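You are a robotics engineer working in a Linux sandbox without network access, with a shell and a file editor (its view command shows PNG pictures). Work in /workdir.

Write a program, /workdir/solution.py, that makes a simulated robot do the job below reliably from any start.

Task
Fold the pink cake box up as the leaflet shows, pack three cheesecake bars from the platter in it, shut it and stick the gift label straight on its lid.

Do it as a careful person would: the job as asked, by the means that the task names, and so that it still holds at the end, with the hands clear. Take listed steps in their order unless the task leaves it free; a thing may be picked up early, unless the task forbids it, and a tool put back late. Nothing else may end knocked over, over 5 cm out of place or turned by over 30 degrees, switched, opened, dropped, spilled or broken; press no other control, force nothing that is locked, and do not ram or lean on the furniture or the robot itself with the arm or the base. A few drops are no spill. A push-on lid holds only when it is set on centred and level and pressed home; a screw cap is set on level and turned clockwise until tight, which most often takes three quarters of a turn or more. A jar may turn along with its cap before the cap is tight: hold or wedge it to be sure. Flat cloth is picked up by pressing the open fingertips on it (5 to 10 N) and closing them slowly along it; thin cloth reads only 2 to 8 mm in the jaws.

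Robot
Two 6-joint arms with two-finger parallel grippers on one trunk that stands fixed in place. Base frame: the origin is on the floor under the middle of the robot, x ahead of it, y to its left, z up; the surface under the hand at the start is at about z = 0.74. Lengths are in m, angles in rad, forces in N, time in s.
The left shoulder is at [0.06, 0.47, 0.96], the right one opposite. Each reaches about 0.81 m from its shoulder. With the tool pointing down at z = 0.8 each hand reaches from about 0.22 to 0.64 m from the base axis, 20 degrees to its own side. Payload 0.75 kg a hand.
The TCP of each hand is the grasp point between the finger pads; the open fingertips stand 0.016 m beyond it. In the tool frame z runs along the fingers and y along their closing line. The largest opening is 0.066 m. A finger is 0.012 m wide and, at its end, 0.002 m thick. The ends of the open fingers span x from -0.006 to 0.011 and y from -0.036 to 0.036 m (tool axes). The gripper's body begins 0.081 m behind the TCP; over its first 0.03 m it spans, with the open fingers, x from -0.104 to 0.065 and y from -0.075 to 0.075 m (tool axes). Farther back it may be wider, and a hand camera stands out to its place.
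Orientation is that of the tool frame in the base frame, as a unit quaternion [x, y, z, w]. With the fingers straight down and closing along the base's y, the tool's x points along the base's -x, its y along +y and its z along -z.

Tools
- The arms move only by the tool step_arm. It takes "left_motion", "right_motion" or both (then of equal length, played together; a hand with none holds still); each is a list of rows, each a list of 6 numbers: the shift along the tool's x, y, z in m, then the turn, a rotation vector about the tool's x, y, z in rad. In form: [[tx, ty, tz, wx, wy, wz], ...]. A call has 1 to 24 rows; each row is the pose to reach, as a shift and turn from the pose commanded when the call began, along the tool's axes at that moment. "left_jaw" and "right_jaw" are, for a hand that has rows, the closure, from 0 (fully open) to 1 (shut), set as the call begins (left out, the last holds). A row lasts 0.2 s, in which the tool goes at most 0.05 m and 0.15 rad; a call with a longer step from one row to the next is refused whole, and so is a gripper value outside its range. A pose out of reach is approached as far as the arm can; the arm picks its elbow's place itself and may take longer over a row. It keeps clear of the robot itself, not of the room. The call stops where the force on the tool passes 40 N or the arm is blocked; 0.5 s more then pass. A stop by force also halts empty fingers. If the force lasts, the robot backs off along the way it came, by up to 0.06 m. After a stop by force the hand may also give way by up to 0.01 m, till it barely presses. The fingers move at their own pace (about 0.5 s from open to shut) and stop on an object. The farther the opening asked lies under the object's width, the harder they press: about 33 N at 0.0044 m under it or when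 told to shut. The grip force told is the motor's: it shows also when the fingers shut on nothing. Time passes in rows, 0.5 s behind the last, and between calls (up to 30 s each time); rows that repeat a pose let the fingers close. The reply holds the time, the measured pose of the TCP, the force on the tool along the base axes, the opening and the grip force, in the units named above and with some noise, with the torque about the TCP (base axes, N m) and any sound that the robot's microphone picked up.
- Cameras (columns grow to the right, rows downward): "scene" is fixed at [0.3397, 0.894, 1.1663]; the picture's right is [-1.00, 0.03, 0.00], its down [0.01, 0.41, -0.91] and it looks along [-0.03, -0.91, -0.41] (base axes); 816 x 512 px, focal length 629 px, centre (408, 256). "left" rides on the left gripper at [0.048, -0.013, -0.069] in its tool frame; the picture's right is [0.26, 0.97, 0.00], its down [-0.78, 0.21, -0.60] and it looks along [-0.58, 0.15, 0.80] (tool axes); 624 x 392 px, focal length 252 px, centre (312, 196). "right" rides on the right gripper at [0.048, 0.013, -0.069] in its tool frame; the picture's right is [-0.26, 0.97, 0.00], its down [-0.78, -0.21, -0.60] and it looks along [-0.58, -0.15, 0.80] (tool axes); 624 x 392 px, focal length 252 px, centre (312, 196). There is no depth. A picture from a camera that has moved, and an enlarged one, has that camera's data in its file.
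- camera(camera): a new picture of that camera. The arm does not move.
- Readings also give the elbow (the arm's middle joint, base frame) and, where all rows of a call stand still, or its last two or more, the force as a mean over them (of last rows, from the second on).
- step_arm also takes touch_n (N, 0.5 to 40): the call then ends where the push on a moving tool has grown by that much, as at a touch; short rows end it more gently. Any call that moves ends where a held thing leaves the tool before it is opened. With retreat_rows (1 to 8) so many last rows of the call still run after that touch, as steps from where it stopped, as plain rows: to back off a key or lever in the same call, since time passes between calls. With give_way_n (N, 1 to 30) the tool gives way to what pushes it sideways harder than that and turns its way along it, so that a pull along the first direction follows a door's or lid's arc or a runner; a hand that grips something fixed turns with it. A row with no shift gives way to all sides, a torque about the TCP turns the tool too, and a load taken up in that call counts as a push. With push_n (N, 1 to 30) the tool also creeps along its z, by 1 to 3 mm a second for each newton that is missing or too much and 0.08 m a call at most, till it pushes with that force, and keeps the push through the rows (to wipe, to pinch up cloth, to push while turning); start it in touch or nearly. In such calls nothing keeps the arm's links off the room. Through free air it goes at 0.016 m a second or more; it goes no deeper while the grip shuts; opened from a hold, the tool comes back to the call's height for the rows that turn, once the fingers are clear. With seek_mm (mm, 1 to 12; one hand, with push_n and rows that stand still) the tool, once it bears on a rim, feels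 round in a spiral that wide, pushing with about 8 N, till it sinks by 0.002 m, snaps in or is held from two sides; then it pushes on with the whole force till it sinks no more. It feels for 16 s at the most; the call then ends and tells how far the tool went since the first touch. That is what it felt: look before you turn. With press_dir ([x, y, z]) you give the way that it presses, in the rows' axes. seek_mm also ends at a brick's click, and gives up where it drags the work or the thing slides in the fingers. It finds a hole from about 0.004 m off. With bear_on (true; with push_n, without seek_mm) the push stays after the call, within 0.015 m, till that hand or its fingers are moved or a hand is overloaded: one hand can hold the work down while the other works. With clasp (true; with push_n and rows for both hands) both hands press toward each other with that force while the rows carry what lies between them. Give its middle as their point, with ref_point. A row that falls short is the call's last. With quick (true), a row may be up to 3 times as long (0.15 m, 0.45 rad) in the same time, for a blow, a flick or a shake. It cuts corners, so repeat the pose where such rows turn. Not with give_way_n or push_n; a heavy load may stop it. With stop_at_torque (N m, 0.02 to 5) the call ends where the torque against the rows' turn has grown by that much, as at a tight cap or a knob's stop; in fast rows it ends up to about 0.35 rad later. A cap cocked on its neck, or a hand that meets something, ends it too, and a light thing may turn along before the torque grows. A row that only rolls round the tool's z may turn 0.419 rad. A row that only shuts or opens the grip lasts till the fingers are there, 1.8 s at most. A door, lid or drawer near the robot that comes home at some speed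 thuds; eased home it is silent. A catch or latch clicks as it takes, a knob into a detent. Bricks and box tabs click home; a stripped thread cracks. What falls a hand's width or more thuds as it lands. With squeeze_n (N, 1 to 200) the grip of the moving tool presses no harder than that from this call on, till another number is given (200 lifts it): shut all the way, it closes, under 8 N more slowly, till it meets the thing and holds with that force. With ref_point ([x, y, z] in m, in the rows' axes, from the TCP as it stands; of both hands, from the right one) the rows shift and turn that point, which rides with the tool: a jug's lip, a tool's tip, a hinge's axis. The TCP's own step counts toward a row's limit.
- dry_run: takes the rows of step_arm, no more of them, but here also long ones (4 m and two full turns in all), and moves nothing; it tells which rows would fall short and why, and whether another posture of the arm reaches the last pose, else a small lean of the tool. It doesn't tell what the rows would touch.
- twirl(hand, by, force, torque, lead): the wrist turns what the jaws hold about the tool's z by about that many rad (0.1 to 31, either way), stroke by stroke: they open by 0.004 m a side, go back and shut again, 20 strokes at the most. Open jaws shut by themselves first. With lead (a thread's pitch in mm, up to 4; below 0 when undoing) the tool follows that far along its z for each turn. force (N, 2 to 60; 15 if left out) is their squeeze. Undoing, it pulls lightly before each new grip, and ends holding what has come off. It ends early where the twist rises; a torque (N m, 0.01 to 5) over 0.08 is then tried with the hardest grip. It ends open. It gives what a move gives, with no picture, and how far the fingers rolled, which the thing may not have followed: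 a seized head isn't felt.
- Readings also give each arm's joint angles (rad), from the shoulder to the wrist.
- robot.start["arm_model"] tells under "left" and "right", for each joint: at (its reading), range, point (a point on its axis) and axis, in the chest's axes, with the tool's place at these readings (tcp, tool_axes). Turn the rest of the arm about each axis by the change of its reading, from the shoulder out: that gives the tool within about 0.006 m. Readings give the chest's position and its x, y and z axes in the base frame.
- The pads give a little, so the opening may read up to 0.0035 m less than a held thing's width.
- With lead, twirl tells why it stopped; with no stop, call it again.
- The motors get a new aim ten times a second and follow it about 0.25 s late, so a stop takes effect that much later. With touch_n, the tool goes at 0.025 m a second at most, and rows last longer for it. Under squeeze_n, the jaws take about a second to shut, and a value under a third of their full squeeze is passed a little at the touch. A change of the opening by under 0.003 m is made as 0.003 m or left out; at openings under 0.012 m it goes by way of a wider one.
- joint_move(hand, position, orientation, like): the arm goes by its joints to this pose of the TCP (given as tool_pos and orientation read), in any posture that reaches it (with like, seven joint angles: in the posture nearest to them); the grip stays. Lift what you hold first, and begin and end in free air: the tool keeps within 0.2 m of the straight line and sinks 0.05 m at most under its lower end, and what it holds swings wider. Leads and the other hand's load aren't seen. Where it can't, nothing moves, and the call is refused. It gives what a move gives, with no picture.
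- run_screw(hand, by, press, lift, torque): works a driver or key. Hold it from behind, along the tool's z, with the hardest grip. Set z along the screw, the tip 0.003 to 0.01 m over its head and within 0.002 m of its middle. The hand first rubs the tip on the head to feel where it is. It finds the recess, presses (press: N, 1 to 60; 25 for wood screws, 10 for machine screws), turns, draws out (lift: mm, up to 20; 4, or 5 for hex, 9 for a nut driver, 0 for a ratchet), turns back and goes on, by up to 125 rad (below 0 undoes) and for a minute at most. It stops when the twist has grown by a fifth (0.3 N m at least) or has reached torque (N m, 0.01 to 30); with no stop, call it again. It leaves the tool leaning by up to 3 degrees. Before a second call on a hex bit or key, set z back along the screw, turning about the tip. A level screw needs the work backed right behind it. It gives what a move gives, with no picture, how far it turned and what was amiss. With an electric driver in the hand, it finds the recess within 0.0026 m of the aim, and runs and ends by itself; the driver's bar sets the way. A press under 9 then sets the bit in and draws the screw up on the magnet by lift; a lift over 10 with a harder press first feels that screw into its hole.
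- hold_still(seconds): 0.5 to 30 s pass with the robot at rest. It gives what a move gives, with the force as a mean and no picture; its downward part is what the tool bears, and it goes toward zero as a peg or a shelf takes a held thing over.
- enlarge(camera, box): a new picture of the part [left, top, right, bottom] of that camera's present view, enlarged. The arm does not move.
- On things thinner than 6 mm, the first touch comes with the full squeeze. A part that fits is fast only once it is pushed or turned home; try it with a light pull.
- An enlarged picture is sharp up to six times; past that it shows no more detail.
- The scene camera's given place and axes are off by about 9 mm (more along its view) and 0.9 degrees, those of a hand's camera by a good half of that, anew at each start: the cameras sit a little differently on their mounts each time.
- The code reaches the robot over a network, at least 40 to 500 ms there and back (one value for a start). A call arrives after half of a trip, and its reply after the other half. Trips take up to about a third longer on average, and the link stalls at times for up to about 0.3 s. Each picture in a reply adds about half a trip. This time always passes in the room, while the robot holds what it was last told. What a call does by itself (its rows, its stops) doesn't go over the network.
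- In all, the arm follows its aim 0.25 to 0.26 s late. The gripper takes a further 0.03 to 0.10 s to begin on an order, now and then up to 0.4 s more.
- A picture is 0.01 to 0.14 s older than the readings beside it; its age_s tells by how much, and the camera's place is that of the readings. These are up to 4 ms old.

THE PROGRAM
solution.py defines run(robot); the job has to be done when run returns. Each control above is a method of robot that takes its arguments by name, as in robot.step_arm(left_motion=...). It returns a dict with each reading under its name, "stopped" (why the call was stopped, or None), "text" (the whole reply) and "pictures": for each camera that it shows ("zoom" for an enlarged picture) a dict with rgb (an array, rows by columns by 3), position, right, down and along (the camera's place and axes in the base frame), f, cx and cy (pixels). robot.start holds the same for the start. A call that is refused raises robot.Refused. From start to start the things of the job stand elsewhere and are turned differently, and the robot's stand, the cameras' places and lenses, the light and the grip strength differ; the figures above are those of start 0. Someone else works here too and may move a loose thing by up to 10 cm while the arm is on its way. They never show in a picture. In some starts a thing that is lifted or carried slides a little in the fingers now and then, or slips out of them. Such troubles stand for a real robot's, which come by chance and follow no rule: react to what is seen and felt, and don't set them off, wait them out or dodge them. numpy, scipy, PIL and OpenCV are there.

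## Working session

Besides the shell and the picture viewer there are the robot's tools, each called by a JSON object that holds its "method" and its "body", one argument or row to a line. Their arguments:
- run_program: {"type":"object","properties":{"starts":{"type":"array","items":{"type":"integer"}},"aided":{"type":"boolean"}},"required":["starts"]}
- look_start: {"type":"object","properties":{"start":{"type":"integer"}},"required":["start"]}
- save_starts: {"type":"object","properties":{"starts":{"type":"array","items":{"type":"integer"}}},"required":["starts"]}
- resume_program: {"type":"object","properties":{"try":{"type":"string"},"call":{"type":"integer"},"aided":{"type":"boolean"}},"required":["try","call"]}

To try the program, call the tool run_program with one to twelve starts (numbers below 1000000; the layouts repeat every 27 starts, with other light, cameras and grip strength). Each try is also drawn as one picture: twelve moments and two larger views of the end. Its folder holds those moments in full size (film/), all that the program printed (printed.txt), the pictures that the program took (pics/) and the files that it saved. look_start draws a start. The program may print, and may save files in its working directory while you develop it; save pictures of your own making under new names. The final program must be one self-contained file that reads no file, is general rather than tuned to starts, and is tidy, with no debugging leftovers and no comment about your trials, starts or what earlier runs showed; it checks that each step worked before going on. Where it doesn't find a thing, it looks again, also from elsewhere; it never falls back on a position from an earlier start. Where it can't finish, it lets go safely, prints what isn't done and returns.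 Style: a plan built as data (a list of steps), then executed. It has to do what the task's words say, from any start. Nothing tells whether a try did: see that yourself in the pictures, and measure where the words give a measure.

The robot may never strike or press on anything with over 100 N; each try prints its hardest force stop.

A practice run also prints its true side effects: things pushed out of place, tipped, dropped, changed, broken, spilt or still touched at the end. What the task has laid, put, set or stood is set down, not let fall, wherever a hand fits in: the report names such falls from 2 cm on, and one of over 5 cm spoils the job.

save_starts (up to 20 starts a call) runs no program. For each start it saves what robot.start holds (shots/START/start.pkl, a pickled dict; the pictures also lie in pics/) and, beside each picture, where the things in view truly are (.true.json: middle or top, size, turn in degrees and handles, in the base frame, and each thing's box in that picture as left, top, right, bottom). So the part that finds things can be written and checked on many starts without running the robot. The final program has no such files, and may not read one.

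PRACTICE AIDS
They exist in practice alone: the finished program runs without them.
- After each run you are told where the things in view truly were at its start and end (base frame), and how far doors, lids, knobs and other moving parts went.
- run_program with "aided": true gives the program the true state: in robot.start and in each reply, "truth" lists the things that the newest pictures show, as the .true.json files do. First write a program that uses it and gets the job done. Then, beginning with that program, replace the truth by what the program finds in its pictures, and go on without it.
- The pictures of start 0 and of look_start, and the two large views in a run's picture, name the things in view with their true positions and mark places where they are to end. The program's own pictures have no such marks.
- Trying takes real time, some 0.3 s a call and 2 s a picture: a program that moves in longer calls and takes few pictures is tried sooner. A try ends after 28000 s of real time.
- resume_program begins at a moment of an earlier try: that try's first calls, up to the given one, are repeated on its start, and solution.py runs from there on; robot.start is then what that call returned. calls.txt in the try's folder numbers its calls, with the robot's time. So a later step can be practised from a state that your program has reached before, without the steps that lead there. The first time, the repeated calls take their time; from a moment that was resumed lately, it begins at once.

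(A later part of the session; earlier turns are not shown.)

```bash
cd /workdir && mkdir -p src ck && cat > src/a_kin.py <<'EOF'
import cv2
import numpy as np
from scipy.optimize import least_squares
from scipy.spatial.transform import Rotation

MM = 0.001
UP = np.array([0.0, 0.0, 1.0])
inv = np.linalg.inv
norm = np.linalg.norm


def unit(v):
    return np.asarray(v, float) / norm(v)


def turn(vector):
    """Rotation matrix of a rotation vector."""
    return cv2.Rodrigues(np.asarray(vector, float))[0]


def turn_of(R):
    """Rotation vector of a rotation matrix."""
    return Rotation.from_matrix(R).as_rotvec()


def pose(p=(0, 0, 0), R=np.eye(3)):
    T = np.eye(4)
    T[:3, :3], T[:3, 3] = R, p
    return T


def apply(T, points):
    return np.asarray(points, float) @ T[:3, :3].T + T[:3, 3]


def about(point, axis, degrees):
    """The motion that turns about a line."""
    R = turn(np.asarray(axis, float) * np.radians(degrees))
    return pose(np.asarray(point, float) - R @ point, R)


def blend(A, B, t):
    R = A[:3, :3] @ turn(t * turn_of(A[:3, :3].T @ B[:3, :3]))
    return pose(A[:3, 3] + t * (B[:3, 3] - A[:3, 3]), R)


def axes(z, x):
    """Right-handed axes with this z and an x as near as can be to the given one."""
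    z = unit(z)
    x = unit(np.asarray(x, float) - z * np.dot(x, z))
    return np.column_stack([x, np.cross(z, x), z])


def cosd(a):
    return np.cos(np.radians(a))


def sind(a):
    return np.sin(np.radians(a))


def wrap(degrees, period=360):
    return (degrees + period / 2) % period - period / 2


JOINTS = [0, 1, 3, 4, 5, 6]


class Chain:
    """Kinematics of one arm."""

    def __init__(self, model, chest):
        self.at = np.array(model['at'])[JOINTS]
        self.range = np.array(model['range'])[JOINTS]
        self.points = apply(chest, np.array(model['point'])[JOINTS])
        self.axes = np.array([unit(chest[:3, :3] @ model['axis'][j]) for j in JOINTS])
        R = Rotation.from_matrix(np.array(model['tool_axes']).T).as_matrix()
        self.tool = chest @ pose(model['tcp'], R)

    def forward(self, q):
        """Tool pose and Jacobian."""
        T, points, lines = np.eye(4), [], []
        for p, a, angle in zip(self.points, self.axes, q - self.at):
            points.append(apply(T, p))
            lines.append(T[:3, :3] @ a)
            R = turn(a * angle)
            T = T @ pose(p - R @ p, R)
        T = T @ self.tool
        lines = np.array(lines)
        return T, np.vstack([np.cross(lines, T[:3, 3] - points).T, lines.T])

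    def fk(self, q):
        return self.forward(q)[0]

    def ik(self, goal, q):
        """Joint angles near q for a pose, and by how much they miss it."""
        for _ in range(40):
            T, J = self.forward(q)
            miss = np.r_[goal[:3, 3] - T[:3, 3], turn_of(goal[:3, :3] @ T[:3, :3].T)]
            if np.abs(miss).max() < 1e-5:
                break
            step = np.linalg.solve(J.T @ J + 1e-5 * np.eye(6), J.T @ miss)
            q = np.clip(q + step * min(1, 0.4 / np.abs(step).max()), *self.range.T)
        return q, norm(miss[:3]) + 0.1 * norm(miss[3:])

    def posture(self, goal):
        """Joint angles for a pose with the elbow up and the wrist bent down."""
        out = goal[:3, 3] - 0.2 * goal[:3, 2] - self.points[1]
        q = np.array([np.arctan2(out[1], out[0]), 0.4, 1.2, 0, 1.4, 0])
        T = self.fk(q)
        level = turn(np.cross(goal[:3, 2], T[:3, 2])) @ goal[:3, 0]
        q[5] = np.clip(np.arctan2(level @ T[:3, 1], level @ T[:3, 0]), -3, 3)
        return self.ik(goal, q)
EOF
cat > src/b_arm.py <<'EOF'


TIP = np.array([0.004, 0.0, 0.016])                  # middle of the fingertips, tool frame
STIFFNESS = np.array([80, 250, 220, 70, 103, 12.0])  # of the joints, N m / rad
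DEAD_BAND = np.radians([0.3, 0.62, 0.4, 0.12, 0.1, 0.3])
SAG = np.radians([0, 1.8, 1.5, 0, 0, 0])             # per metre of lever


class Trouble(Exception):
    """A step did not go as it should."""


class Arm:
    """One arm. `offset` corrects its joint readings, `push` is a force that it is to exert."""

    def __init__(self, name, start):
        self.name = name
        chest = pose(start['chest position'], np.array(start['chest axes']).T)
        self.chain = Chain(start['arm_model'][name], chest)
        self.offset, self.bias, self.heading = np.zeros(6), np.zeros(6), np.zeros(6)
        self.push = np.zeros(3)
        self.read(start)
        self.rest()

    def read(self, reply):
        get = lambda key: np.array(reply[f'{self.name}_{key}'])
        self.raw = pose(get('tool_pos'), Rotation.from_quat(get('orientation')).as_matrix())
        self.q = get('joint angles')[JOINTS]
        self.force = get('ft_force')
        self.width = float(get('gripper_width'))

    def rest(self):
        """Take the place where the arm stands as its command."""
        self.command, self.goal, self.q_goal = self.raw, self.pose, self.q

    @property
    def pose(self):
        return self.chain.fk(self.q + self.offset) @ inv(self.chain.fk(self.q)) @ self.raw

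    @property
    def tip(self):
        return apply(self.pose, TIP)

    def lead(self, path):
        """Commands that lead the soft joints along a path of true poses."""
        q, heading, commands = self.q_goal, self.heading, []
        for T in path:
            true, miss = self.chain.ik(T, q + self.offset)
            if miss > 0.004:
                raise Trouble(f'the {self.name} arm cannot reach {T[:3, 3].round(3)}')
            heading = np.clip(heading + (true - self.offset - q) / np.radians(0.15), -1, 1)
            q = true - self.offset
            T, J = self.chain.forward(q)
            lever = J[:3] + np.cross(J[3:].T, T[:3, :3] @ TIP).T
            ahead = heading * DEAD_BAND + SAG * J[2] + lever.T @ self.push / STIFFNESS
            commands.append(self.chain.fk(q + ahead + self.bias))
        return commands, q, heading


class Robot:
    """Both arms, moved in true poses."""

    def __init__(self, api):
        self.api = api
        self.left, self.right = Arm('left', api.start), Arm('right', api.start)
        self.arms = (self.left, self.right)
        self.heard = ''

    def note(self, reply):
        for arm in self.arms:
            arm.read(reply)
        self.heard += ' '.join(line for line in reply['text'].split('\n') if 'sound' in line)
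        return reply

    def sync(self, arm):
        """Make the robot's commanded pose known."""
        T = arm.raw
        self.note(self.api.joint_move(hand=arm.name, position=T[:3, 3].tolist(),
                                      orientation=Rotation.from_matrix(T[:3, :3]).as_quat().tolist()))
        arm.rest()
        arm.command = T

    def wait(self, seconds):
        self.note(self.api.hold_still(seconds=seconds))

    def move(self, paths, jaws=None, step=0.03, learn=False, **options):
        """Play paths of equal length together, in rows of at most `step` metres."""
        rows = {arm: [] for arm in paths}
        for k in range(len(next(iter(paths.values())))):
            legs = {arm: (path[k - 1] if k else arm.goal, path[k]) for arm, path in paths.items()}
            size = max(max(norm(B[:3, 3] - A[:3, 3]) / step, norm(turn_of(A[:3, :3].T @ B[:3, :3])) / 0.115)
                       for A, B in legs.values())
            count = max(1, int(np.ceil(size - 1e-6)))
            for arm, (A, B) in legs.items():
                rows[arm] += [blend(A, B, (i + 1) / count) for i in range(count)]
        while any(rows.values()):
            call, plans = dict(options), {}
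            for arm in rows:
                part, rows[arm] = rows[arm][:24], rows[arm][24:]
                plans[arm] = (part[-1], *arm.lead(part))
                steps = [inv(arm.command) @ T for T in plans[arm][1]]
                call[arm.name + '_motion'] = [np.r_[T[:3, 3], turn_of(T[:3, :3])].tolist() for T in steps]
                if jaws and arm in jaws:
                    call[arm.name + '_jaw'] = float(np.clip(1 - jaws[arm] / 66, 0, 1))
            reply = self.note(self.api.step_arm(**call))
            if reply['stopped']:
                for arm in self.arms:
                    arm.push = np.zeros(3)
                    arm.rest()
                raise Trouble(f'a move was stopped: {reply["stopped"]}')
            for arm, (goal, commands, q, heading) in plans.items():
                arm.goal, arm.command, arm.q_goal, arm.heading = goal, commands[-1], q, heading
                if learn and not rows[arm]:
                    arm.bias += 0.7 * np.clip(q - arm.q, -0.02, 0.02)

    def go(self, arm, *path, jaw=None, **options):
        """Move one arm; `jaw` is the opening in mm."""
        self.move({arm: list(path)}, None if jaw is None else {arm: jaw}, **options)

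    def settle(self, arm, *path, **options):
        """Move through free air and take up what the arm falls short by."""
        self.go(arm, *path, learn=True, **options)
        for _ in range(2):
            if norm(arm.tip - apply(arm.goal, TIP)) > 1.5 * MM:
                self.go(arm, arm.goal, learn=True)

    def swing(self, arm, goal, **options):
        """Go straight to a pose, rolling the wrist the way that its range allows."""
        q, miss = arm.chain.posture(goal)
        if miss > 0.004:
            raise Trouble(f'the {arm.name} arm cannot reach {goal[:3, 3].round(3)}')
        here, path = arm.q_goal + arm.offset, []
        for t in np.linspace(0, 1, 3 + int(np.abs(q - here).max() / 0.5))[1:]:
            T = arm.chain.fk(here + t * (q - here))
            straight = pose((1 - t) * arm.goal[:3, 3] + t * goal[:3, 3], T[:3, :3])
            path.append(straight if arm.chain.ik(straight, here + t * (q - here))[1] < 0.001 else T)
        self.go(arm, *path, **options)
EOF
cat > src/dev.py <<'EOF'

# ---------------- dev harness
import pickle, os, glob, re
np.set_printoptions(suppress=True, legacy='1.25', linewidth=200)
TR = {}; THINGS = {}; N = [0]
def soak(r):
    t = r.get('truth')
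    if t is None: return
    t = t['things'] if isinstance(t, dict) else t
    THINGS['bars'] = [x for x in t if x['name'] == 'cheesecake bar'] or THINGS.get('bars')
    for x in t:
        THINGS[x['name']] = x
    TR.clear()
    for x in t:
        if 'now' in x: TR[x['name'][14:]] = x['now']
class Proxy:
    def __init__(s, r): s._r = r; s.start = r.start; s.Refused = r.Refused; soak(r.start)
    def __getattr__(s, k):
        f = getattr(s._r, k)
        def g(**kw):
            N[0] += 1; r = f(**kw); soak(r); s.__dict__['last'] = r
            if 'time_s' in r: s.__dict__['time'] = r['time_s']
            m = [l for l in r.get('text', '').split('\n') if re.search('sound|click|heard|thud|crack', l)]
            if m: print('   SOUND', N[0], m)
            return r
        return g
SHORT = lambda k: ''.join(w[0] for w in k.split()).upper()
def ang(*keys):
    if keys: return [TR.get(k) for k in keys]
    return ' '.join(f'{SHORT(k)}={v:.0f}' for k, v in sorted(TR.items()) if abs(v) > 1.5)
def true_box():
    x = THINGS['pink cake box']
    return pose([x['centre'][0], x['centre'][1], 0.74], turn(UP * np.radians(x['yaw'])))
def key(r): return '/workdir/ck/%.2f_%.4f_%.4f.pkl' % (r['time_s'], r['left_tool_pos'][0], r['right_tool_pos'][0])
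def checkpoint(job, i, name):
    api = job.bot.api; job.bot.wait(0.5); job.bot.api = None
    def plain(o): return {k: v for k, v in o.__dict__.items()}
    pickle.dump((i, N[0], {k: v for k, v in job.__dict__.items() if k != 'bot'}, [{k: v for k, v in a.__dict__.items() if k != 'chain'} for a in job.bot.arms], START[0], THINGS), open(key(api.last), 'wb'))
    job.bot.api = api
    b = THINGS.get('pink cake box')
    print(f'== call {N[0]} t={api.time:.0f} next {i}:{name} | {ang()} |', b and (b['centre'], b['yaw'], b['tilt']))
START = [None]
def run(robot):
    api = Proxy(robot); first = 0
    if robot.start['time_s'] > 0.2:
        c = sorted(glob.glob('/workdir/ck/*.pkl'), key=lambda f: sum(abs(float(a) - float(b)) * w for a, b, w in zip(os.path.basename(f)[:-4].split('_'), os.path.basename(key(robot.start))[:-4].split('_'), (1, 1000, 1000))))[0]
        first, N[0], jd, ad, st, th = pickle.load(open(c, 'rb')); print('resume', c, key(robot.start))
        api.start = START[0] = st; job = Job(api); job.__dict__.update(jd); THINGS.update(th); soak(robot.start)
        for a, d in zip(job.bot.arms, ad): a.__dict__.update(d)
    else:
        START[0] = {k: v for k, v in robot.start.items()}; job = Job(api)
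    for i, (name, *args) in enumerate(PLAN):
        if i < first: continue
        if i > first: checkpoint(job, i, name)
        getattr(job, name)(*args)
    checkpoint(job, len(PLAN), 'end')
EOF
cat > src/exp.py <<'EOF'


class Job:
    def __init__(self, api):
        self.bot = Robot(api)

    def setup(self):
        b = self.bot
        b.right.offset = np.radians([1.01, -0.12, 0.15, -2.37, -0.8, 0.4]); b.left.offset = np.radians([0.44, -0.2, 0.55, -0.21, -1.87, -1.38])
        b.sync(b.left); b.sync(b.right)
        self.locate()

    def locate(self):
        self.box = true_box()

    def way(self, *v):
        return self.box[:3, :3] @ np.array(v, float)

    def at(self, tip, lean=(0, 0), mount=(0, -1), local=TIP):
        R = axes(-self.way(*np.tan(np.radians(lean)), 1), -self.way(*mount, 0))
        return pose(apply(self.box, np.array(tip, float) * MM) - R @ local, R)

    def where(self, arm, local=TIP):
        return apply(inv(self.box), apply(arm.pose, local)) / MM

    def hold(self, arm, x, y, lean, mount=(0, -1), force=18, high=90):
        b = self.bot
        b.swing(arm, self.at((x, y, high), lean, mount), jaw=0)
        b.settle(arm, self.at((x, y, 15), lean, mount))
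        b.go(arm, self.at((x, y, 5), lean, mount))
        arm.push = -force * UP
        b.go(arm, self.at((x, y, 4), lean, mount))
        print('  hold', self.where(arm).round(1), arm.force)

    def let_go(self, arm, rise=80):
        arm.push = np.zeros(3)
        self.bot.go(arm, pose(UP * rise * MM) @ arm.goal)

    def shift(self, x, y, yaw):
        b = self.bot; L = b.left
        self.hold(L, 0, 0, (-10, 0), (0, 1))
        goal = pose([x, y, 0.74], turn(UP * np.radians(yaw)))
        b.go(L, goal @ inv(self.box) @ L.goal, step=0.01)
        self.let_go(L); self.locate()

    def pry(self, arm, edge, out, lean, mount, radius, push=9, rise=28):
        b = self.bot; out = np.array([*out, 0.0]); edge = np.array([*edge, 0.0])
        R = self.at(edge, lean, mount)[:3, :3]
        local = TIP + np.array([-0.005 * np.clip(R[2, 0] * 10, -1, 1), -0.002 * np.sign(R[:, 1] @ self.way(*out)), 0])
        A = lambda d, z: self.at(edge + d * out + z * UP, lean, mount, local)
        gap = lambda: (self.where(arm, local) - edge) @ out
        b.swing(arm, A(7, 70), jaw=0)
        b.settle(arm, A(7, 10)); z = 8
        while z > -8:
            z -= 2; b.go(arm, A(7, z))
            if arm.force[2] > 4: break
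        z0 = self.where(arm, local)[2]
        arm.push = -push * self.way(*out); b.go(arm, A(0, z), step=0.005)
        for i in range(6):
            if gap() < 2.5 and arm.force[2] < 6: break
            z += 0.7; b.go(arm, A(0, z))
        print('  pry floor %.1f' % z0, i, self.where(arm, local).round(1), arm.force)
        top = np.degrees(np.arcsin(rise / radius))
        arm.push = -push * self.way(*(out * cosd(top / 2) + UP * sind(top / 2)))
        b.go(arm, *[A(radius * (cosd(a) - 1), z + radius * sind(a)) for a in np.linspace(0, top, 6)[1:]], step=0.008)
        print('  pried', self.where(arm, local).round(1), arm.force, ang())
        return local

    def front_pry(self):
        b = self.bot; L, R = b.arms
        self.hold(L, -40, 5, (-30, 0), (0, 1))
        lo = self.pry(R, (45, -119.5), (0, -1), (10, 8), (-1, 0), 63, push=11)
        R.push = np.zeros(3)
        arc = lambda a, r, ly: self.at((45, -56.5 - r * cosd(a), 1 + r * sind(a)), (15, ly), (-1, 0), lo)
        for p in ([arc(35, 61, 0), arc(45, 60, -10)], [arc(55, 57, -15), arc(70, 52, -20), arc(90, 50, -20)]):
            b.go(R, *p, step=0.008); print('  ', self.where(R, lo).round(1), R.force, ang())
        b.go(R, arc(70, 52, -15), arc(55, 62, -10), arc(55, 110, 0), step=0.015)

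    def back_pry(self):
        b = self.bot; L, R = b.arms
        b.swing(R, self.at((60, 150, 120), (30, -10), (-1, 0)))
        lo = self.pry(R, (50, 285.5), (0, 1), (30, -10), (-1, 0), 229, push=8)
        R.push = np.zeros(3)
        arc = lambda a, r, lx, ly: self.at((50, 56.5 + r * cosd(a), 1 + r * sind(a)), (lx, ly), (-1, 0), lo)
        for p in ([arc(12, 227, 35, -10), arc(20, 226, 40, -8)], [arc(30, 225, 45, -5), arc(40, 224, 50, 0)], [arc(50, 222, 55, 10), arc(60, 218, 55, 20)], [arc(70, 212, 55, 25), arc(80, 208, 55, 25), arc(90, 205, 55, 25)]):
            b.go(R, *p, step=0.012); print('  ', self.where(R, lo).round(1), R.force, ang())
        b.go(R, *[arc(a, 205, 55, 15) for a in (75, 60, 45)], arc(35, 215, 55, 0), step=0.02)
        b.go(R, pose(self.way(0.05, 0, 0)) @ R.goal)


PLAN = [('setup',), ('shift', 0.31, 0.0, -90), ('front_pry',), ('back_pry',)]
EOF
cat > mk.sh <<'EOF'
cd /workdir && cat src/a_kin.py src/b_arm.py src/exp.py src/dev.py > solution.py && python3 -c "import solution"
EOF
sh mk.sh && python3 - <<'EOF'
import pickle,numpy as np
from solution import *
st=pickle.load(open('shots/5/start.pkl','rb'))
print(st['chest axes'], st['text'][-600:])
a=Arm('right',st); print(a.q, a.chain.posture(a.pose), a.chain.fk(a.q)-a.raw)
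class A: start=st
j=Job(A); j.box=pose([0.31,0,0.74],turn(UP*np.radians(-90)))
for arm in j.bot.arms:
  for m in [(1,0),(0,1),(-1,0),(0,-1)]: q,e=arm.chain.posture(j.at((0,0,10),(0,0),m)); print(arm.name,m,q.round(2),round(e,4))
R=j.bot.right
for a,r,lx,ly in [(0,236,30,-10),(17,240,30,-10),(12,227,35,-10),(20,226,40,-8),(30,225,45,-5),(40,224,50,0),(50,222,55,10),(60,218,55,20),(70,212,55,25),(90,205,55,25),(45,205,55,15),(35,215,55,0)]:
    q,e=R.chain.posture(j.at((50, 56.5 + r * cosd(a), 1 + r * sind(a)), (lx, ly), (-1, 0))); print(a,q.round(2),round(e,4))
EOF
```

```text
[[1.0, -0.0004, 0.0], [0.0004, 1.0, 0.0], [0.0, 0.0, 1.0]] orque: [0.0, -0.04, -0.02]
left_gripper_width: 0.066
left_finger_force: 0.0
left_joint angles: [0.272, -0.019, 0.0, 1.597, 0.0, 1.585, 0.271]
left_elbow: [0.112, 0.456, 1.2612]
right_tool_pos: [0.2826, -0.0589, 1.0592]
right_orientation: [-0.002, 1.0, -0.01, -0.005]
right_ft_force: [0.5, 0.2, -0.5]
right_ft_torque: [0.0, -0.01, 0.01]
right_gripper_width: 0.066
right_finger_force: 0.0
right_joint angles: [1.075, 0.417, 0.0, 0.991, 0.002, 1.756, 1.068]
right_elbow: [0.144, -0.315, 1.2098]
chest position: [0.0, 0.0001, 0.9602]
chest axes: [[1.0, -0.0004, 0.0], [0.0004, 1.0, 0.0], [0.0, 0.0, 1.0]]
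[1.075 0.417 0.991 0.002 1.756 1.068] (array([ 1.07465278,  0.41727805,  0.99089129, -0.00001827,  1.756302  ,  1.06949924]), 1.1617269396510445e-07) [[ 0.00002759 -0.00220244 -0.00151343 -0.00048343]
 [-0.00218764  0.0000154   0.00135662  0.00028029]
 [ 0.00154883  0.00138805 -0.00001002  0.00009707]
 [ 0.          0.          0.          0.        ]]
left (1, 0) [ 1.09  0.91  1.12 -0.01  1.16  3.05] 0.2791
left (0, 1) [1.08 0.88 1.18 0.   1.09 1.07] 0.0
left (-1, 0) [1.08 0.86 1.22 0.   1.07 2.65] 0.0
left (0, -1) [ 1.09  0.87  1.2  -0.    1.07 -2.05] 0.0
right (1, 0) [1.08 0.86 1.22 0.   1.07 2.65] 0.0
right (0, 1) [1.08 0.88 1.18 0.   1.09 1.07] 0.0
right (-1, 0) [ 1.09  0.88  1.17 -0.    1.09 -0.49] 0.0
right (0, -1) [ 1.09  0.87  1.2  -0.    1.07 -2.05] 0.0
0 [ 0.56  1.22  0.48  0.42  0.99 -1.23] 0.052
17 [ 0.56  1.13  0.56  0.4   1.06 -1.18] 0.0
12 [ 0.54  1.08  0.77  0.55  0.9  -1.35] 0.0
20 [ 0.52  1.    0.86  0.69  0.91 -1.43] 0.0
30 [ 0.51  0.9   0.98  0.82  0.94 -1.49] 0.0
40 [ 0.49  0.81  1.08  0.94  0.99 -1.52] 0.0
50 [ 0.48  0.76  1.15  1.05  1.09 -1.45] 0.0
60 [ 0.5   0.71  1.19  1.04  1.19 -1.29] 0.0
70 [ 0.52  0.62  1.31  1.06  1.21 -1.24] 0.0
90 [ 0.61  0.42  1.64  1.13  1.08 -1.33] 0.0
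45 [ 0.47  0.84  1.08  1.05  1.14 -1.4 ] 0.0
35 [ 0.47  0.86  1.12  1.09  0.97 -1.68] 0.0
```

```bash
cd /workdir && python3 - <<'EOF'
import re
s=open('src/a_kin.py').read()
s=s.replace("q = np.array([np.arctan2(out[1], out[0]), 0.4, 1.2, 0, 1.4, 0])\n        T = self.fk(q)","q = np.array([np.arctan2(out[1], out[0]) * self.axes[0, 2], 0.4, 1.2, 0, 1.4, 0])\n        T, J = self.forward(q)")
s=s.replace("q[5] = np.clip(np.arctan2(level @ T[:3, 1], level @ T[:3, 0]), -3, 3)","q[5] = np.clip(np.arctan2(level @ T[:3, 1], level @ T[:3, 0]) * (J[3:, 5] @ T[:3, 2]), -3, 3)")
open('src/a_kin.py','w').write(s)
EOF
sh mk.sh && python3 - <<'EOF'
import pickle,numpy as np
from solution import *
st=pickle.load(open('shots/5/start.pkl','rb'))
class A: start=st
j=Job(A); j.box=pose([0.31,0,0.74],turn(UP*np.radians(-90)))
for arm in j.bot.arms:
  for m in [(1,0),(0,1),(-1,0),(0,-1)]: q,e=arm.chain.posture(j.at((0,0,10),(0,0),m)); print(arm.name,m,q.round(2),round(e,4))
R=j.bot.right
for x,y,yaw in [(0.31,0,-90),(0.29,0,-90),(0.28,0,-90),(0.31,0,-100),(0.31,-0.02,-100),(0.30,0,-105)]:
  j.box=pose([x,y,0.74],turn(UP*np.radians(yaw))); o=[]
  for lx,ly in [(10,-10),(20,-10),(30,-10),(40,-10),(20,-15),(30,-15)]:
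    q,e=R.chain.posture(j.at((50, 292.5, -3), (lx, ly), (-1, 0))); o.append((round(q[1],2),round(e,3)))
  print(x,y,yaw,o)
print(R.chain.range)
EOF
```

```text
left (1, 0) [ 1.09  0.88  1.17 -0.    1.09 -0.49] 0.0
left (0, 1) [1.08 0.88 1.18 0.   1.09 1.07] 0.0
left (-1, 0) [1.08 0.86 1.22 0.   1.07 2.65] 0.0
left (0, -1) [ 1.09  0.87  1.2  -0.    1.07 -2.05] 0.0
right (1, 0) [1.08 0.86 1.22 0.   1.07 2.65] 0.0
right (0, 1) [1.08 0.88 1.18 0.   1.09 1.07] 0.0
right (-1, 0) [ 1.09  0.88  1.17 -0.    1.09 -0.49] 0.0
right (0, -1) [ 1.09  0.87  1.2  -0.    1.07 -2.05] 0.0
0.31 0 -90 [(1.22, 0.05), (1.22, 0.177), (1.22, 0.057), (1.22, 0.018), (1.22, 0.062), (1.2, 0.0)]
0.29 0 -90 [(1.22, 0.184), (1.22, 0.04), (1.17, 0.0), (1.15, 0.0), (1.17, 0.0), (1.11, 0.0)]
0.28 0 -90 [(1.22, 0.161), (1.21, 0.0), (1.13, 0.0), (1.11, 0.0), (1.13, 0.0), (1.07, 0.0)]
0.31 0 -100 [(1.22, 0.002), (1.09, 0.0), (1.03, 0.0), (1.01, 0.0), (1.04, 0.0), (0.99, 0.0)]
0.31 -0.02 -100 [(1.14, 0.0), (1.04, 0.0), (0.99, 0.0), (0.98, 0.0), (0.99, 0.0), (0.96, 0.0)]
0.3 0 -105 [(1.04, 0.0), (0.95, 0.0), (0.91, 0.0), (0.9, 0.0), (0.92, 0.0), (0.89, 0.0)]
[[-3.05433  3.05433]
 [-1.81514  1.22173]
 [ 0.03491  3.10669]
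 [-3.05433  3.05433]
 [-1.8326   2.19911]
 [-3.05433  3.05433]]
```

```bash
cd /workdir && sed -i "s/('shift', 0.31, 0.0, -90)/('shift', 0.31, 0.0, -100)/" src/exp.py && sh mk.sh
```

```text
(no output)
```

{"method": "run_program", "body": {
  "starts": [5],
  "aided": true
}}

```text
start 5: the program crashed; ended at 13 s after 11 calls; force stops 0; side effects: cakebox is still touched; picture: runs/019_start5/film.png
truly, at the start (base frame, m): pink cake box middle [0.286, 0.003, 0.741], turned -90.0 degrees; cheesecake bar middle [0.465, 0.371, 0.758], turned 20.0 degrees; pink cake box inside top [0.29, 0.003, 0.743], turned -90.0 degrees; cheesecake bar middle [0.493, 0.299, 0.758], turned 25.0 degrees; cheesecake bar middle [0.436, 0.444, 0.758], turned 24.0 degrees; gift label middle [0.562, -0.331, 0.815], turned -124.0 degrees; platter middle [0.465, 0.371, 0.743], turned 22.0 degrees; pink cake box right outer wall middle [0.287, -0.122, 0.741], turned to -0.0 degrees (shut 90.0, open 0.0); pink cake box right wall top middle [0.287, -0.157, 0.741], turned to 0.0 degrees (shut 90.0, open 0.0); pink cake box right front ear middle [0.2, -0.112, 0.741], turned to -0.0 degrees (shut 90.0, open 0.0); pink cake box front wall middle [0.199, 0.003, 0.741], turned to -0.0 degrees (shut 90.0, open 0.0); pink cake box right back ear middle [0.373, -0.111, 0.741], turned to 0.0 degrees (shut 90.0, open 0.0); pink cake box back wall middle [0.374, 0.004, 0.741], turned to -0.0 degrees (shut 90.0, open 0.0); pink cake box right inner wall middle [0.287, -0.191, 0.741], turned to 0.0 degrees (shut 90.0, open 0.0); pink cake box right lid wing middle [0.462, -0.101, 0.741], turned to 0.0 degrees (shut 90.0, open 0.0); pink cake box left outer wall middle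 [0.286, 0.128, 0.741], turned to -0.0 degrees (shut 90.0, open 0.0)
truly, at the end (base frame, m): pink cake box middle [0.299, -0.003, 0.741], turned -91.0 degrees; cheesecake bar middle [0.465, 0.371, 0.758], turned 20.0 degrees; pink cake box inside top [0.303, -0.003, 0.743], turned -91.0 degrees; cheesecake bar middle [0.493, 0.299, 0.758], turned 25.0 degrees; cheesecake bar middle [0.436, 0.444, 0.758], turned 24.0 degrees; gift label middle [0.562, -0.331, 0.815], turned -124.0 degrees; pink cake box back wall middle [0.387, -0.006, 0.741], turned to 0.0 degrees (shut 90.0, open 0.0); pink cake box front wall middle [0.211, -0.001, 0.742], turned to 0.0 degrees (shut 90.0, open 0.0); pink cake box left outer wall middle [0.302, 0.122, 0.742], turned to 0.2 degrees (shut 90.0, open 0.0); pink cake box right outer wall middle [0.295, -0.128, 0.742], turned to 0.3 degrees (shut 90.0, open 0.0); pink cake box left back ear middle [0.388, 0.109, 0.742], turned to 0.0 degrees (shut 90.0, open 0.0); pink cake box left front ear middle [0.215, 0.114, 0.742], turned to 0.0 degrees (shut 90.0, open 0.0); pink cake box right back ear middle [0.382, -0.121, 0.742], turned to 0.0 degrees (shut 90.0, open 0.0); pink cake box right front ear middle [0.209, -0.116, 0.742], turned to 0.0 degrees (shut 90.0, open 0.0); pink cake box left wall top middle [0.303, 0.156, 0.742], turned to -0.0 degrees (shut 90.0, open 0.0); pink cake box right wall top middle [0.295, -0.163, 0.742], turned to 0.0 degrees (shut 90.0, open 0.0)
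truly, parts that move: pink cake box right outer wall turns from 90 (shut) to 0 (open) degrees: -0 at the start, -0 to 0.3 on the way, 0.3 at the end; pink cake box right wall top turns from 90 (shut) to 0 (open) degrees: 0 at the start, 0 to 0 on the way, 0 at the end; pink cake box right front ear turns from 90 (shut) to 0 (open) degrees: -0 at the start, -0 to -0 on the way, 0 at the end; pink cake box front wall turns from 90 (shut) to 0 (open) degrees: -0 at the start, -0 to -0 on the way, 0 at the end; pink cake box right back ear turns from 90 (shut) to 0 (open) degrees: 0 at the start, 0 to 0 on the way, 0 at the end; pink cake box back wall turns from 90 (shut) to 0 (open) degrees: -0 at the start, -0 to -0 on the way, 0 at the end; pink cake box right inner wall turns from 90 (shut) to 0 (open) degrees: 0 at the start, 0 to 0 on the way, 0 at the end; pink cake box right lid wing turns from 90 (shut) to 0 (open) degrees: 0 at the start, 0 to 0 on the way, 0 at the end
== call 3 t=3 next 1:shift |  | ([0.286, 0.003, 0.741], -90.0, 0)
  hold [-1.5 -1.   5.4] [-1.6  2.9 20.9]
Traceback (most recent call last):
  File "solution.py", line 396, in run
    getattr(job, name)(*args)
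    ~~~~~~~~~~~~~~~~~~^^^^^^^
  File "solution.py", line 294, in shift
    self.let_go(L); self.locate()
    ~~~~~~~~~~~^^^
  File "solution.py", line 287, in let_go
    self.bot.go(arm, pose(UP * rise * MM) @ arm.goal)
    ~~~~~~~~~~~^^^^^^^^^^^^^^^^^^^^^^^^^^^^^^^^^^^^^^
  File "solution.py", line 231, in go
    self.move({arm: list(path)}, None if jaw is None else {arm: jaw}, **options)
    ~~~~~~~~~^^^^^^^^^^^^^^^^^^^^^^^^^^^^^^^^^^^^^^^^^^^^^^^^^^^^^^^^^^^^^^^^^^^
  File "solution.py", line 218, in move
    reply = self.note(self.api.step_arm(**call))
                      ~~~~~~~~~~~~~~~~~^^^^^^^^
  File "solution.py", line 362, in g
    N[0] += 1; r = f(**kw); soak(r); s.__dict__['last'] = r
                   ~^^^^^^
Refused: row 1 steps farther than a row can; nothing moved
```

```bash
cd /workdir && python3 - <<'EOF'
s=open('src/b_arm.py').read()
a=s.index("    def move(self, paths"); b=s.index("    def go(self")
s=s[:a]+'''    def move(self, paths, jaws=None, step=0.03, learn=False, **options):
        """Play paths of equal length together, in rows of at most `step` metres."""
        paths = subdivide({arm: [arm.goal, *path] for arm, path in paths.items()}, step, 0.13)
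        plans = {arm: arm.lead(path) for arm, path in paths.items()}
        rows = subdivide({arm: [arm.command, *plans[arm][0]] for arm in paths}, 0.048, 0.145)
        while any(rows.values()):
            call = dict(options)
            for arm in rows:
                steps = [inv(arm.command) @ T for T in rows[arm][:24]]
                call[arm.name + '_motion'] = [np.r_[T[:3, 3], turn_of(T[:3, :3])].tolist() for T in steps]
                if jaws and arm in jaws:
                    call[arm.name + '_jaw'] = float(np.clip(1 - jaws[arm] / 66, 0, 1))
            reply = self.note(self.api.step_arm(**call))
            if reply['stopped']:
                for arm in self.arms:
                    arm.push = np.zeros(3)
                    arm.rest()
                raise Trouble(f'a move was stopped: {reply["stopped"]}')
            for arm in rows:
                arm.command, rows[arm] = rows[arm][:24][-1], rows[arm][24:]
        for arm, (_, q, heading) in plans.items():
            arm.goal, arm.q_goal, arm.heading = paths[arm][-1], q, heading
            if learn:
                arm.bias += 0.7 * np.clip(q - arm.q, -0.02, 0.02)

'''+s[b:]
s=s.replace('''class Robot:''','''def subdivide(paths, step, angle):
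    """Cut paths of equal length into common short rows; their first poses are left out."""
    rows = {arm: [] for arm in paths}
    for legs in zip(*(zip(path, path[1:]) for path in paths.values())):
        size = max(max(norm(B[:3, 3] - A[:3, 3]) / step, norm(turn_of(A[:3, :3].T @ B[:3, :3])) / angle)
                   for A, B in legs)
        count = max(1, int(np.ceil(size - 1e-6)))
        for arm, (A, B) in zip(paths, legs):
            rows[arm] += [blend(A, B, (i + 1) / count) for i in range(count)]
    return rows


class Robot:''')
open('src/b_arm.py','w').write(s)
s=open('src/exp.py').read()
a=s.index("    def shift("); b=s.index("    def pry(")
s=s[:a]+'''    def shift(self, x, y, yaw):
        b = self.bot; L, R = b.arms
        self.hold(L, -125, 0, (-10, 0), (0, 1), force=6); self.hold(R, 125, 0, (10, 0), (0, 1), force=6)
        goal = pose([x, y, 0.74], turn(UP * np.radians(yaw)))
        b.move({a: [goal @ inv(self.box) @ a.goal] for a in b.arms}, step=0.01)
        print('  dragged', [(a.tip - apply(a.goal, TIP)).round(4) for a in b.arms], L.force, R.force)
        self.let_go(L); self.let_go(R); self.locate()

'''+s[b:]
open('src/exp.py','w').write(s)
EOF
sh mk.sh
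```

```text
(no output)
```

{"method": "run_program", "body": {
  "starts": [5],
  "aided": true
}}

```text
start 5: the program ran to its end; ended at 87 s after 65 calls; force stops 0; side effects: cakebox is still touched; picture: runs/020_start5/film.png
truly, at the start (base frame, m): pink cake box middle [0.286, 0.003, 0.741], turned -90.0 degrees; cheesecake bar middle [0.465, 0.371, 0.758], turned 20.0 degrees; pink cake box inside top [0.29, 0.003, 0.743], turned -90.0 degrees; cheesecake bar middle [0.493, 0.299, 0.758], turned 25.0 degrees; cheesecake bar middle [0.436, 0.444, 0.758], turned 24.0 degrees; gift label middle [0.562, -0.331, 0.815], turned -124.0 degrees; platter middle [0.465, 0.371, 0.743], turned 22.0 degrees; pink cake box right outer wall middle [0.287, -0.122, 0.741], turned to -0.0 degrees (shut 90.0, open 0.0); pink cake box right wall top middle [0.287, -0.157, 0.741], turned to 0.0 degrees (shut 90.0, open 0.0); pink cake box right front ear middle [0.2, -0.112, 0.741], turned to -0.0 degrees (shut 90.0, open 0.0); pink cake box front wall middle [0.199, 0.003, 0.741], turned to -0.0 degrees (shut 90.0, open 0.0); pink cake box right back ear middle [0.373, -0.111, 0.741], turned to 0.0 degrees (shut 90.0, open 0.0); pink cake box back wall middle [0.374, 0.004, 0.741], turned to -0.0 degrees (shut 90.0, open 0.0); pink cake box right inner wall middle [0.287, -0.191, 0.741], turned to 0.0 degrees (shut 90.0, open 0.0); pink cake box right lid wing middle [0.462, -0.101, 0.741], turned to 0.0 degrees (shut 90.0, open 0.0); pink cake box left outer wall middle [0.286, 0.128, 0.741], turned to -0.0 degrees (shut 90.0, open 0.0)
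truly, at the end (base frame, m): pink cake box middle [0.297, 0.002, 0.741], turned -94.0 degrees; cheesecake bar middle [0.465, 0.371, 0.758], turned 20.0 degrees; pink cake box inside top [0.301, 0.002, 0.743], turned -94.0 degrees; cheesecake bar middle [0.493, 0.299, 0.758], turned 25.0 degrees; cheesecake bar middle [0.436, 0.444, 0.758], turned 24.0 degrees; gift label middle [0.562, -0.331, 0.815], turned -124.0 degrees; pink cake box left outer wall middle [0.306, 0.127, 0.741], turned to 0.0 degrees (shut 90.0, open 0.0); pink cake box back wall middle [0.385, -0.004, 0.741], turned to 0.0 degrees (shut 90.0, open 0.0); pink cake box left back ear middle [0.392, 0.11, 0.742], turned to 0.0 degrees (shut 90.0, open 0.0); pink cake box front wall middle [0.209, 0.009, 0.742], turned to 0.0 degrees (shut 90.0, open 0.0); pink cake box left wall top middle [0.309, 0.162, 0.742], turned to 0.1 degrees (shut 90.0, open 0.0); pink cake box left front ear middle [0.219, 0.124, 0.742], turned to 0.0 degrees (shut 90.0, open 0.0); pink cake box left inner wall middle [0.312, 0.196, 0.742], turned to -0.0 degrees (shut 90.0, open 0.0); pink cake box lid middle [0.471, -0.011, 0.742], turned to -0.0 degrees (shut 90.0, open 0.0); pink cake box right outer wall middle [0.287, -0.122, 0.741], turned to 0.0 degrees (shut 90.0, open 0.0); pink cake box left lid wing middle [0.479, 0.094, 0.741], turned to 0.0 degrees (shut 90.0, open 0.0)
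truly, parts that move: pink cake box right outer wall turns from 90 (shut) to 0 (open) degrees: -0 at the start, -0 to -0 on the way, 0 at the end; pink cake box right wall top turns from 90 (shut) to 0 (open) degrees: 0 at the start, 0 to 0.2 on the way, 0.2 at the end; pink cake box right front ear turns from 90 (shut) to 0 (open) degrees: -0 at the start, -0 to -0 on the way, 0 at the end; pink cake box front wall turns from 90 (shut) to 0 (open) degrees: -0 at the start, -0 to -0 on the way, 0 at the end; pink cake box right back ear turns from 90 (shut) to 0 (open) degrees: 0 at the start, 0 to 0 on the way, 0 at the end; pink cake box back wall turns from 90 (shut) to 0 (open) degrees: -0 at the start, -0 to -0 on the way, 0 at the end; pink cake box right inner wall turns from 90 (shut) to 0 (open) degrees: 0 at the start, 0 to 0 on the way, -0 at the end; pink cake box right lid wing turns from 90 (shut) to 0 (open) degrees: 0 at the start, 0 to 0 on the way, 0 at the end
== call 3 t=3 next 1:shift |  | ([0.286, 0.003, 0.741], -90.0, 0)
  hold [-125.5   -1.1    4.2] [ 0.3 -0.5  4.2]
  hold [127.4  -0.3   3.7] [ 1.1 -1.3  6.4]
  dragged [array([0.0012, 0.0036, 0.0001]), array([-0.0025, -0.0004, -0.0002])] [-3.5  2.6  2.1] [1.5 0.1 0.7]
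== call 19 t=24 next 2:front_pry |  | ([0.297, 0.003, 0.742], -94.0, 0)
  hold [-39.6   3.6   5. ] [-0.4  3.  18.8]
  pry floor 74.5 0 [ 67.2 -68.   74.2] [-0.1  1.4 -0.6]
  pried [ 67.8 -62.3 101.6] [ 0.1 -0.8 -1.1] 
   [ 58.8 -84.  127.8] [ 0.6  0.4 -1.7] 
   [ 70.  -45.  132.4] [-0.7 -1.7 -1.1] 
== call 43 t=54 next 3:back_pry |  | ([0.297, 0.003, 0.741], -94.0, 0)
  pry floor 61.8 0 [127.1 247.5  53.8] [ 1.9  1.4 -0.9]
  pried [129.4 244.4  70.3] [-0.3 -0.2 -1.2] 
   [144.6 266.4 147.3] [ 3.2  1.8 -0.9] 
   [129.9 236.  219.5] [ 3.8  2.3 -0.1] 
   [113.7 178.8 261.8] [ 0.9  0.1 -1.6] 
   [ 80.5  80.1 290.1] [3.2 1.1 0.7] 
== call 65 t=87 next 4:end |  | ([0.297, 0.002, 0.741], -94.0, 0)
```

```bash
cd /workdir && sed -n 19,50p runs/020_start5/calls.txt | cut -c1-330
```

```text
19 24.4 s hold_still
20 25.9 s step_arm
21 27.2 s step_arm
22 28.2 s step_arm
23 29.0 s step_arm
24 29.9 s step_arm
25 30.8 s step_arm
26 34.4 s step_arm
27 35.2 s step_arm
28 36.1 s step_arm
29 36.9 s step_arm
30 37.8 s step_arm
31 38.7 s step_arm
32 39.6 s step_arm
33 40.5 s step_arm
34 41.3 s step_arm
35 42.2 s step_arm
36 43.1 s step_arm
37 44.0 s step_arm
38 45.1 s step_arm
39 46.7 s step_arm
40 48.5 s step_arm
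41 50.7 s step_arm
42 53.2 s step_arm
43 54.3 s hold_still
44 57.4 s step_arm
45 59.4 s step_arm
46 60.5 s step_arm
47 61.3 s step_arm
48 62.2 s step_arm
49 63.1 s step_arm
50 63.9 s step_arm
```

View /workdir/runs/020_start5/film.png

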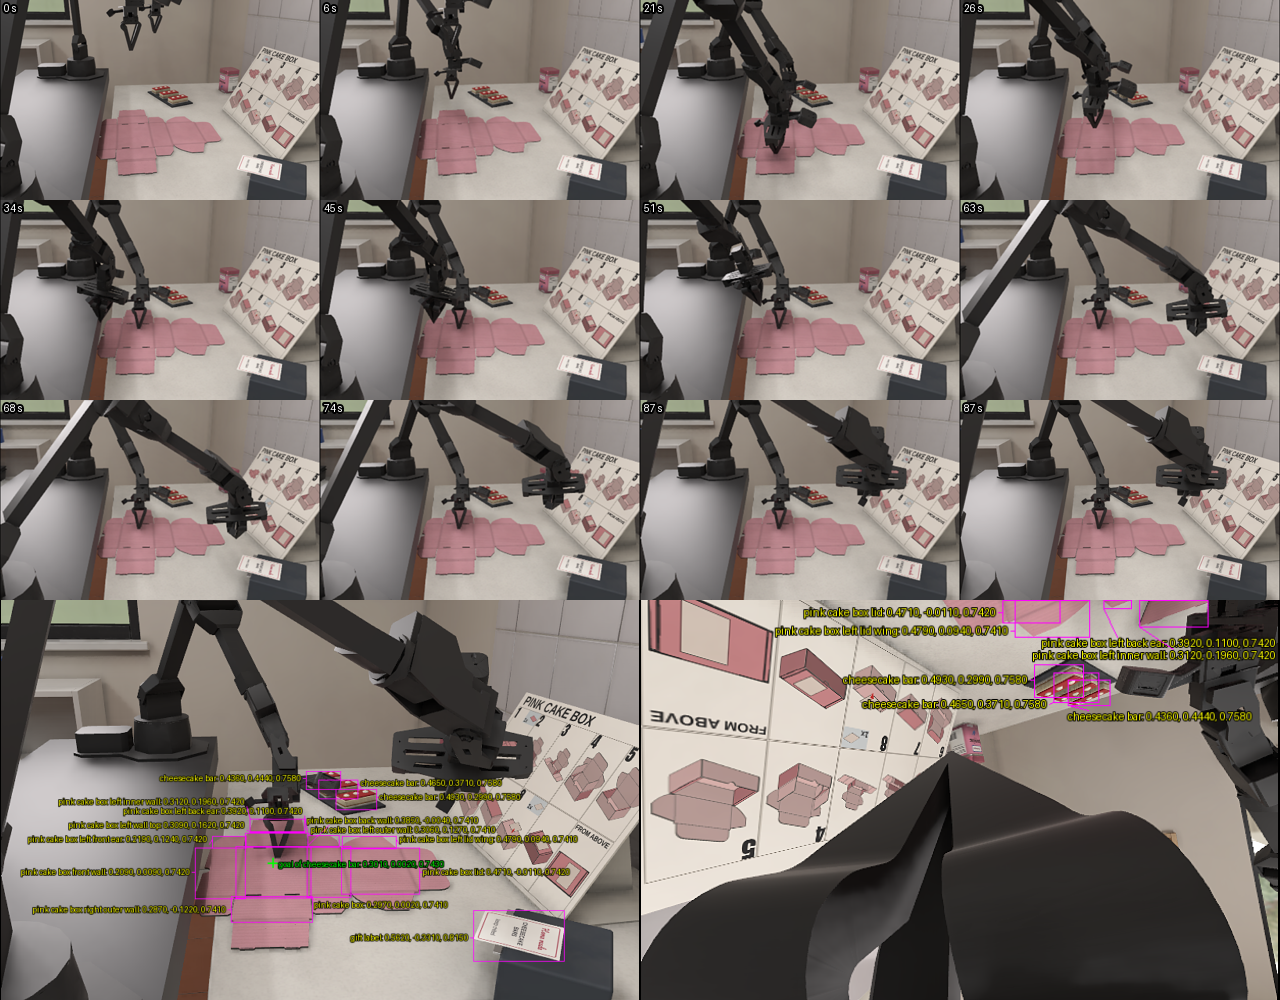

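```bash
cd /workdir && python3 - <<'EOF'
s=open('src/dev.py').read()
s=s.replace("""            m = [l for l in r.get('text', '').split('\\n') if re.search('sound|click|heard|thud|crack', l)]
            if m: print('   SOUND', N[0], m)
""","""            m = [l for l in r.get('text', '').split('\\n') if l.strip() and not re.match('(left_|right_|chest |time_s|truth|picture|Picture|scene|left:|right:)', l)]
            if m and k not in ('camera', 'enlarge'): print('   TEXT', N[0], k, [l[:300] for l in m[:3]], [x for x in r if not re.match('left_|right_|chest|time_s|truth|pictures|text|stopped', x)])
""")
open('src/dev.py','w').write(s)
s=open('src/exp.py').read()
s=s.replace(", ('back_pry',)]","]").replace("        b.settle(arm, A(7, 10)); z = 8","        print(self.bot.api.last['text'][:200], arm.q, arm.q_goal, arm.tip-apply(arm.goal,TIP)); 1/0\n        b.settle(arm, A(7, 10)); z = 8")
open('src/exp.py','w').write(s)
EOF
sh mk.sh
```

```text
(no output)
```

{"method": "resume_program", "body": {
  "try": "runs/020_start5",
  "call": 19,
  "aided": true
}}

```text
start 5: the program crashed; ended at 34 s after 7 calls; force stops 0; side effects: cakebox is still touched; picture: runs/021_start5/film.png
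truly, at the start (base frame, m): pink cake box middle [0.286, 0.003, 0.741], turned -90.0 degrees; cheesecake bar middle [0.465, 0.371, 0.758], turned 20.0 degrees; pink cake box inside top [0.29, 0.003, 0.743], turned -90.0 degrees; cheesecake bar middle [0.493, 0.299, 0.758], turned 25.0 degrees; cheesecake bar middle [0.436, 0.444, 0.758], turned 24.0 degrees; gift label middle [0.562, -0.331, 0.815], turned -124.0 degrees; platter middle [0.465, 0.371, 0.743], turned 22.0 degrees; pink cake box right outer wall middle [0.287, -0.122, 0.741], turned to -0.0 degrees (shut 90.0, open 0.0); pink cake box right wall top middle [0.287, -0.157, 0.741], turned to 0.0 degrees (shut 90.0, open 0.0); pink cake box right front ear middle [0.2, -0.112, 0.741], turned to -0.0 degrees (shut 90.0, open 0.0); pink cake box front wall middle [0.199, 0.003, 0.741], turned to -0.0 degrees (shut 90.0, open 0.0); pink cake box right back ear middle [0.373, -0.111, 0.741], turned to 0.0 degrees (shut 90.0, open 0.0); pink cake box back wall middle [0.374, 0.004, 0.741], turned to -0.0 degrees (shut 90.0, open 0.0); pink cake box right inner wall middle [0.287, -0.191, 0.741], turned to 0.0 degrees (shut 90.0, open 0.0); pink cake box right lid wing middle [0.462, -0.101, 0.741], turned to 0.0 degrees (shut 90.0, open 0.0); pink cake box left outer wall middle [0.286, 0.128, 0.741], turned to -0.0 degrees (shut 90.0, open 0.0)
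truly, at the end (base frame, m): pink cake box middle [0.297, 0.002, 0.741], turned -94.0 degrees; cheesecake bar middle [0.465, 0.371, 0.758], turned 20.0 degrees; pink cake box inside top [0.301, 0.002, 0.743], turned -94.0 degrees; cheesecake bar middle [0.493, 0.299, 0.758], turned 25.0 degrees; cheesecake bar middle [0.436, 0.444, 0.758], turned 24.0 degrees; gift label middle [0.562, -0.331, 0.815], turned -124.0 degrees; pink cake box left outer wall middle [0.307, 0.127, 0.741], turned to 0.0 degrees (shut 90.0, open 0.0); pink cake box back wall middle [0.385, -0.004, 0.741], turned to 0.0 degrees (shut 90.0, open 0.0); pink cake box left back ear middle [0.393, 0.11, 0.741], turned to 0.0 degrees (shut 90.0, open 0.0); pink cake box front wall middle [0.21, 0.009, 0.741], turned to 0.0 degrees (shut 90.0, open 0.0); pink cake box right front ear middle [0.202, -0.106, 0.742], turned to 0.0 degrees (shut 90.0, open 0.0); pink cake box left wall top middle [0.31, 0.162, 0.742], turned to 0.2 degrees (shut 90.0, open 0.0); pink cake box left front ear middle [0.22, 0.124, 0.742], turned to 0.0 degrees (shut 90.0, open 0.0); pink cake box left inner wall middle [0.312, 0.196, 0.742], turned to -0.0 degrees (shut 90.0, open 0.0); pink cake box right outer wall middle [0.288, -0.122, 0.742], turned to 0.0 degrees (shut 90.0, open 0.0); pink cake box lid middle [0.471, -0.011, 0.742], turned to 0.0 degrees (shut 90.0, open 0.0)
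truly, parts that move: pink cake box right outer wall turns from 90 (shut) to 0 (open) degrees: -0 at the start, -0 to 0.1 on the way, 0 at the end; pink cake box right wall top turns from 90 (shut) to 0 (open) degrees: 0 at the start, 0 to 0.2 on the way, 0.2 at the end; pink cake box right front ear turns from 90 (shut) to 0 (open) degrees: -0 at the start, -0 to -0 on the way, 0 at the end; pink cake box front wall turns from 90 (shut) to 0 (open) degrees: -0 at the start, -0 to -0 on the way, 0 at the end; pink cake box right back ear turns from 90 (shut) to 0 (open) degrees: 0 at the start, 0 to 0 on the way, 0 at the end; pink cake box back wall turns from 90 (shut) to 0 (open) degrees: -0 at the start, -0 to -0 on the way, 0 at the end; pink cake box right inner wall turns from 90 (shut) to 0 (open) degrees: 0 at the start, 0 to 0 on the way, -0 at the end; pink cake box right lid wing turns from 90 (shut) to 0 (open) degrees: 0 at the start, 0 to 0 on the way, 0 at the end
resume /workdir/ck/24.40_0.3416_0.2883.pkl /workdir/ck/24.40_0.3415_0.2887.pkl
   TEXT 20 step_arm ["left joints allow a turn about the tool's z of: [3.316, -2.618]"] ["left joints allow a turn about the tool's z of"]
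   TEXT 21 step_arm ["left joints allow a turn about the tool's z of: [3.142, -2.967]"] ["left joints allow a turn about the tool's z of"]
   TEXT 22 step_arm ["left joints allow a turn about the tool's z of: [3.142, -2.967]"] ["left joints allow a turn about the tool's z of"]
   TEXT 23 step_arm ["left joints allow a turn about the tool's z of: [3.142, -2.967]"] ["left joints allow a turn about the tool's z of"]
   TEXT 24 step_arm ["left joints allow a turn about the tool's z of: [2.967, -2.967]"] ["left joints allow a turn about the tool's z of"]
   TEXT 25 step_arm ["left joints allow a turn about the tool's z of: [2.967, -2.967]"] ["left joints allow a turn about the tool's z of"]
  hold [-40.    4.7   4.7] [-0.5  3.8 21.8]
   TEXT 26 step_arm ["right hand out of reach, approached as far as the arm can: row 14 (row 14: the arm would meet the robot's body; short by 0.009 m and 0.087 rad)", "right joints allow a turn about the tool's z of: [0.0, -2.793]"] ['right hand out of reach, approached as far as the arm can', "right joints allow a turn about the tool's z of"]
time_s: 34.2
left_tool_pos: [0.308, 0.0497, 0.7594]
left_orientation: [0.023, 0.965, -0.262, -0.025]
left_ft_force: [-2.3, 3.5, 22.0]
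left_ft_torque: [-0.05, 0.08, -0.03]
left_gripper_width: 0.0
left_ [ 1.196  0.424  1.798  0.262  0.801 -0.129] [ 1.23630952  0.4669919   1.74405279  0.28521855  0.82421035 -0.40098975] [ 0.01752505 -0.01605144  0.00430648]
Traceback (most recent call last):
  File "solution.py", line 405, in run
    getattr(job, name)(*args)
    ~~~~~~~~~~~~~~~~~~^^^^^^^
  File "solution.py", line 331, in front_pry
    lo = self.pry(R, (45, -119.5), (0, -1), (10, 8), (-1, 0), 63, push=11)
  File "solution.py", line 311, in pry
    print(self.bot.api.last['text'][:200], arm.q, arm.q_goal, arm.tip-apply(arm.goal,TIP)); 1/0
                                                                                            ~^~
ZeroDivisionError: division by zero
```

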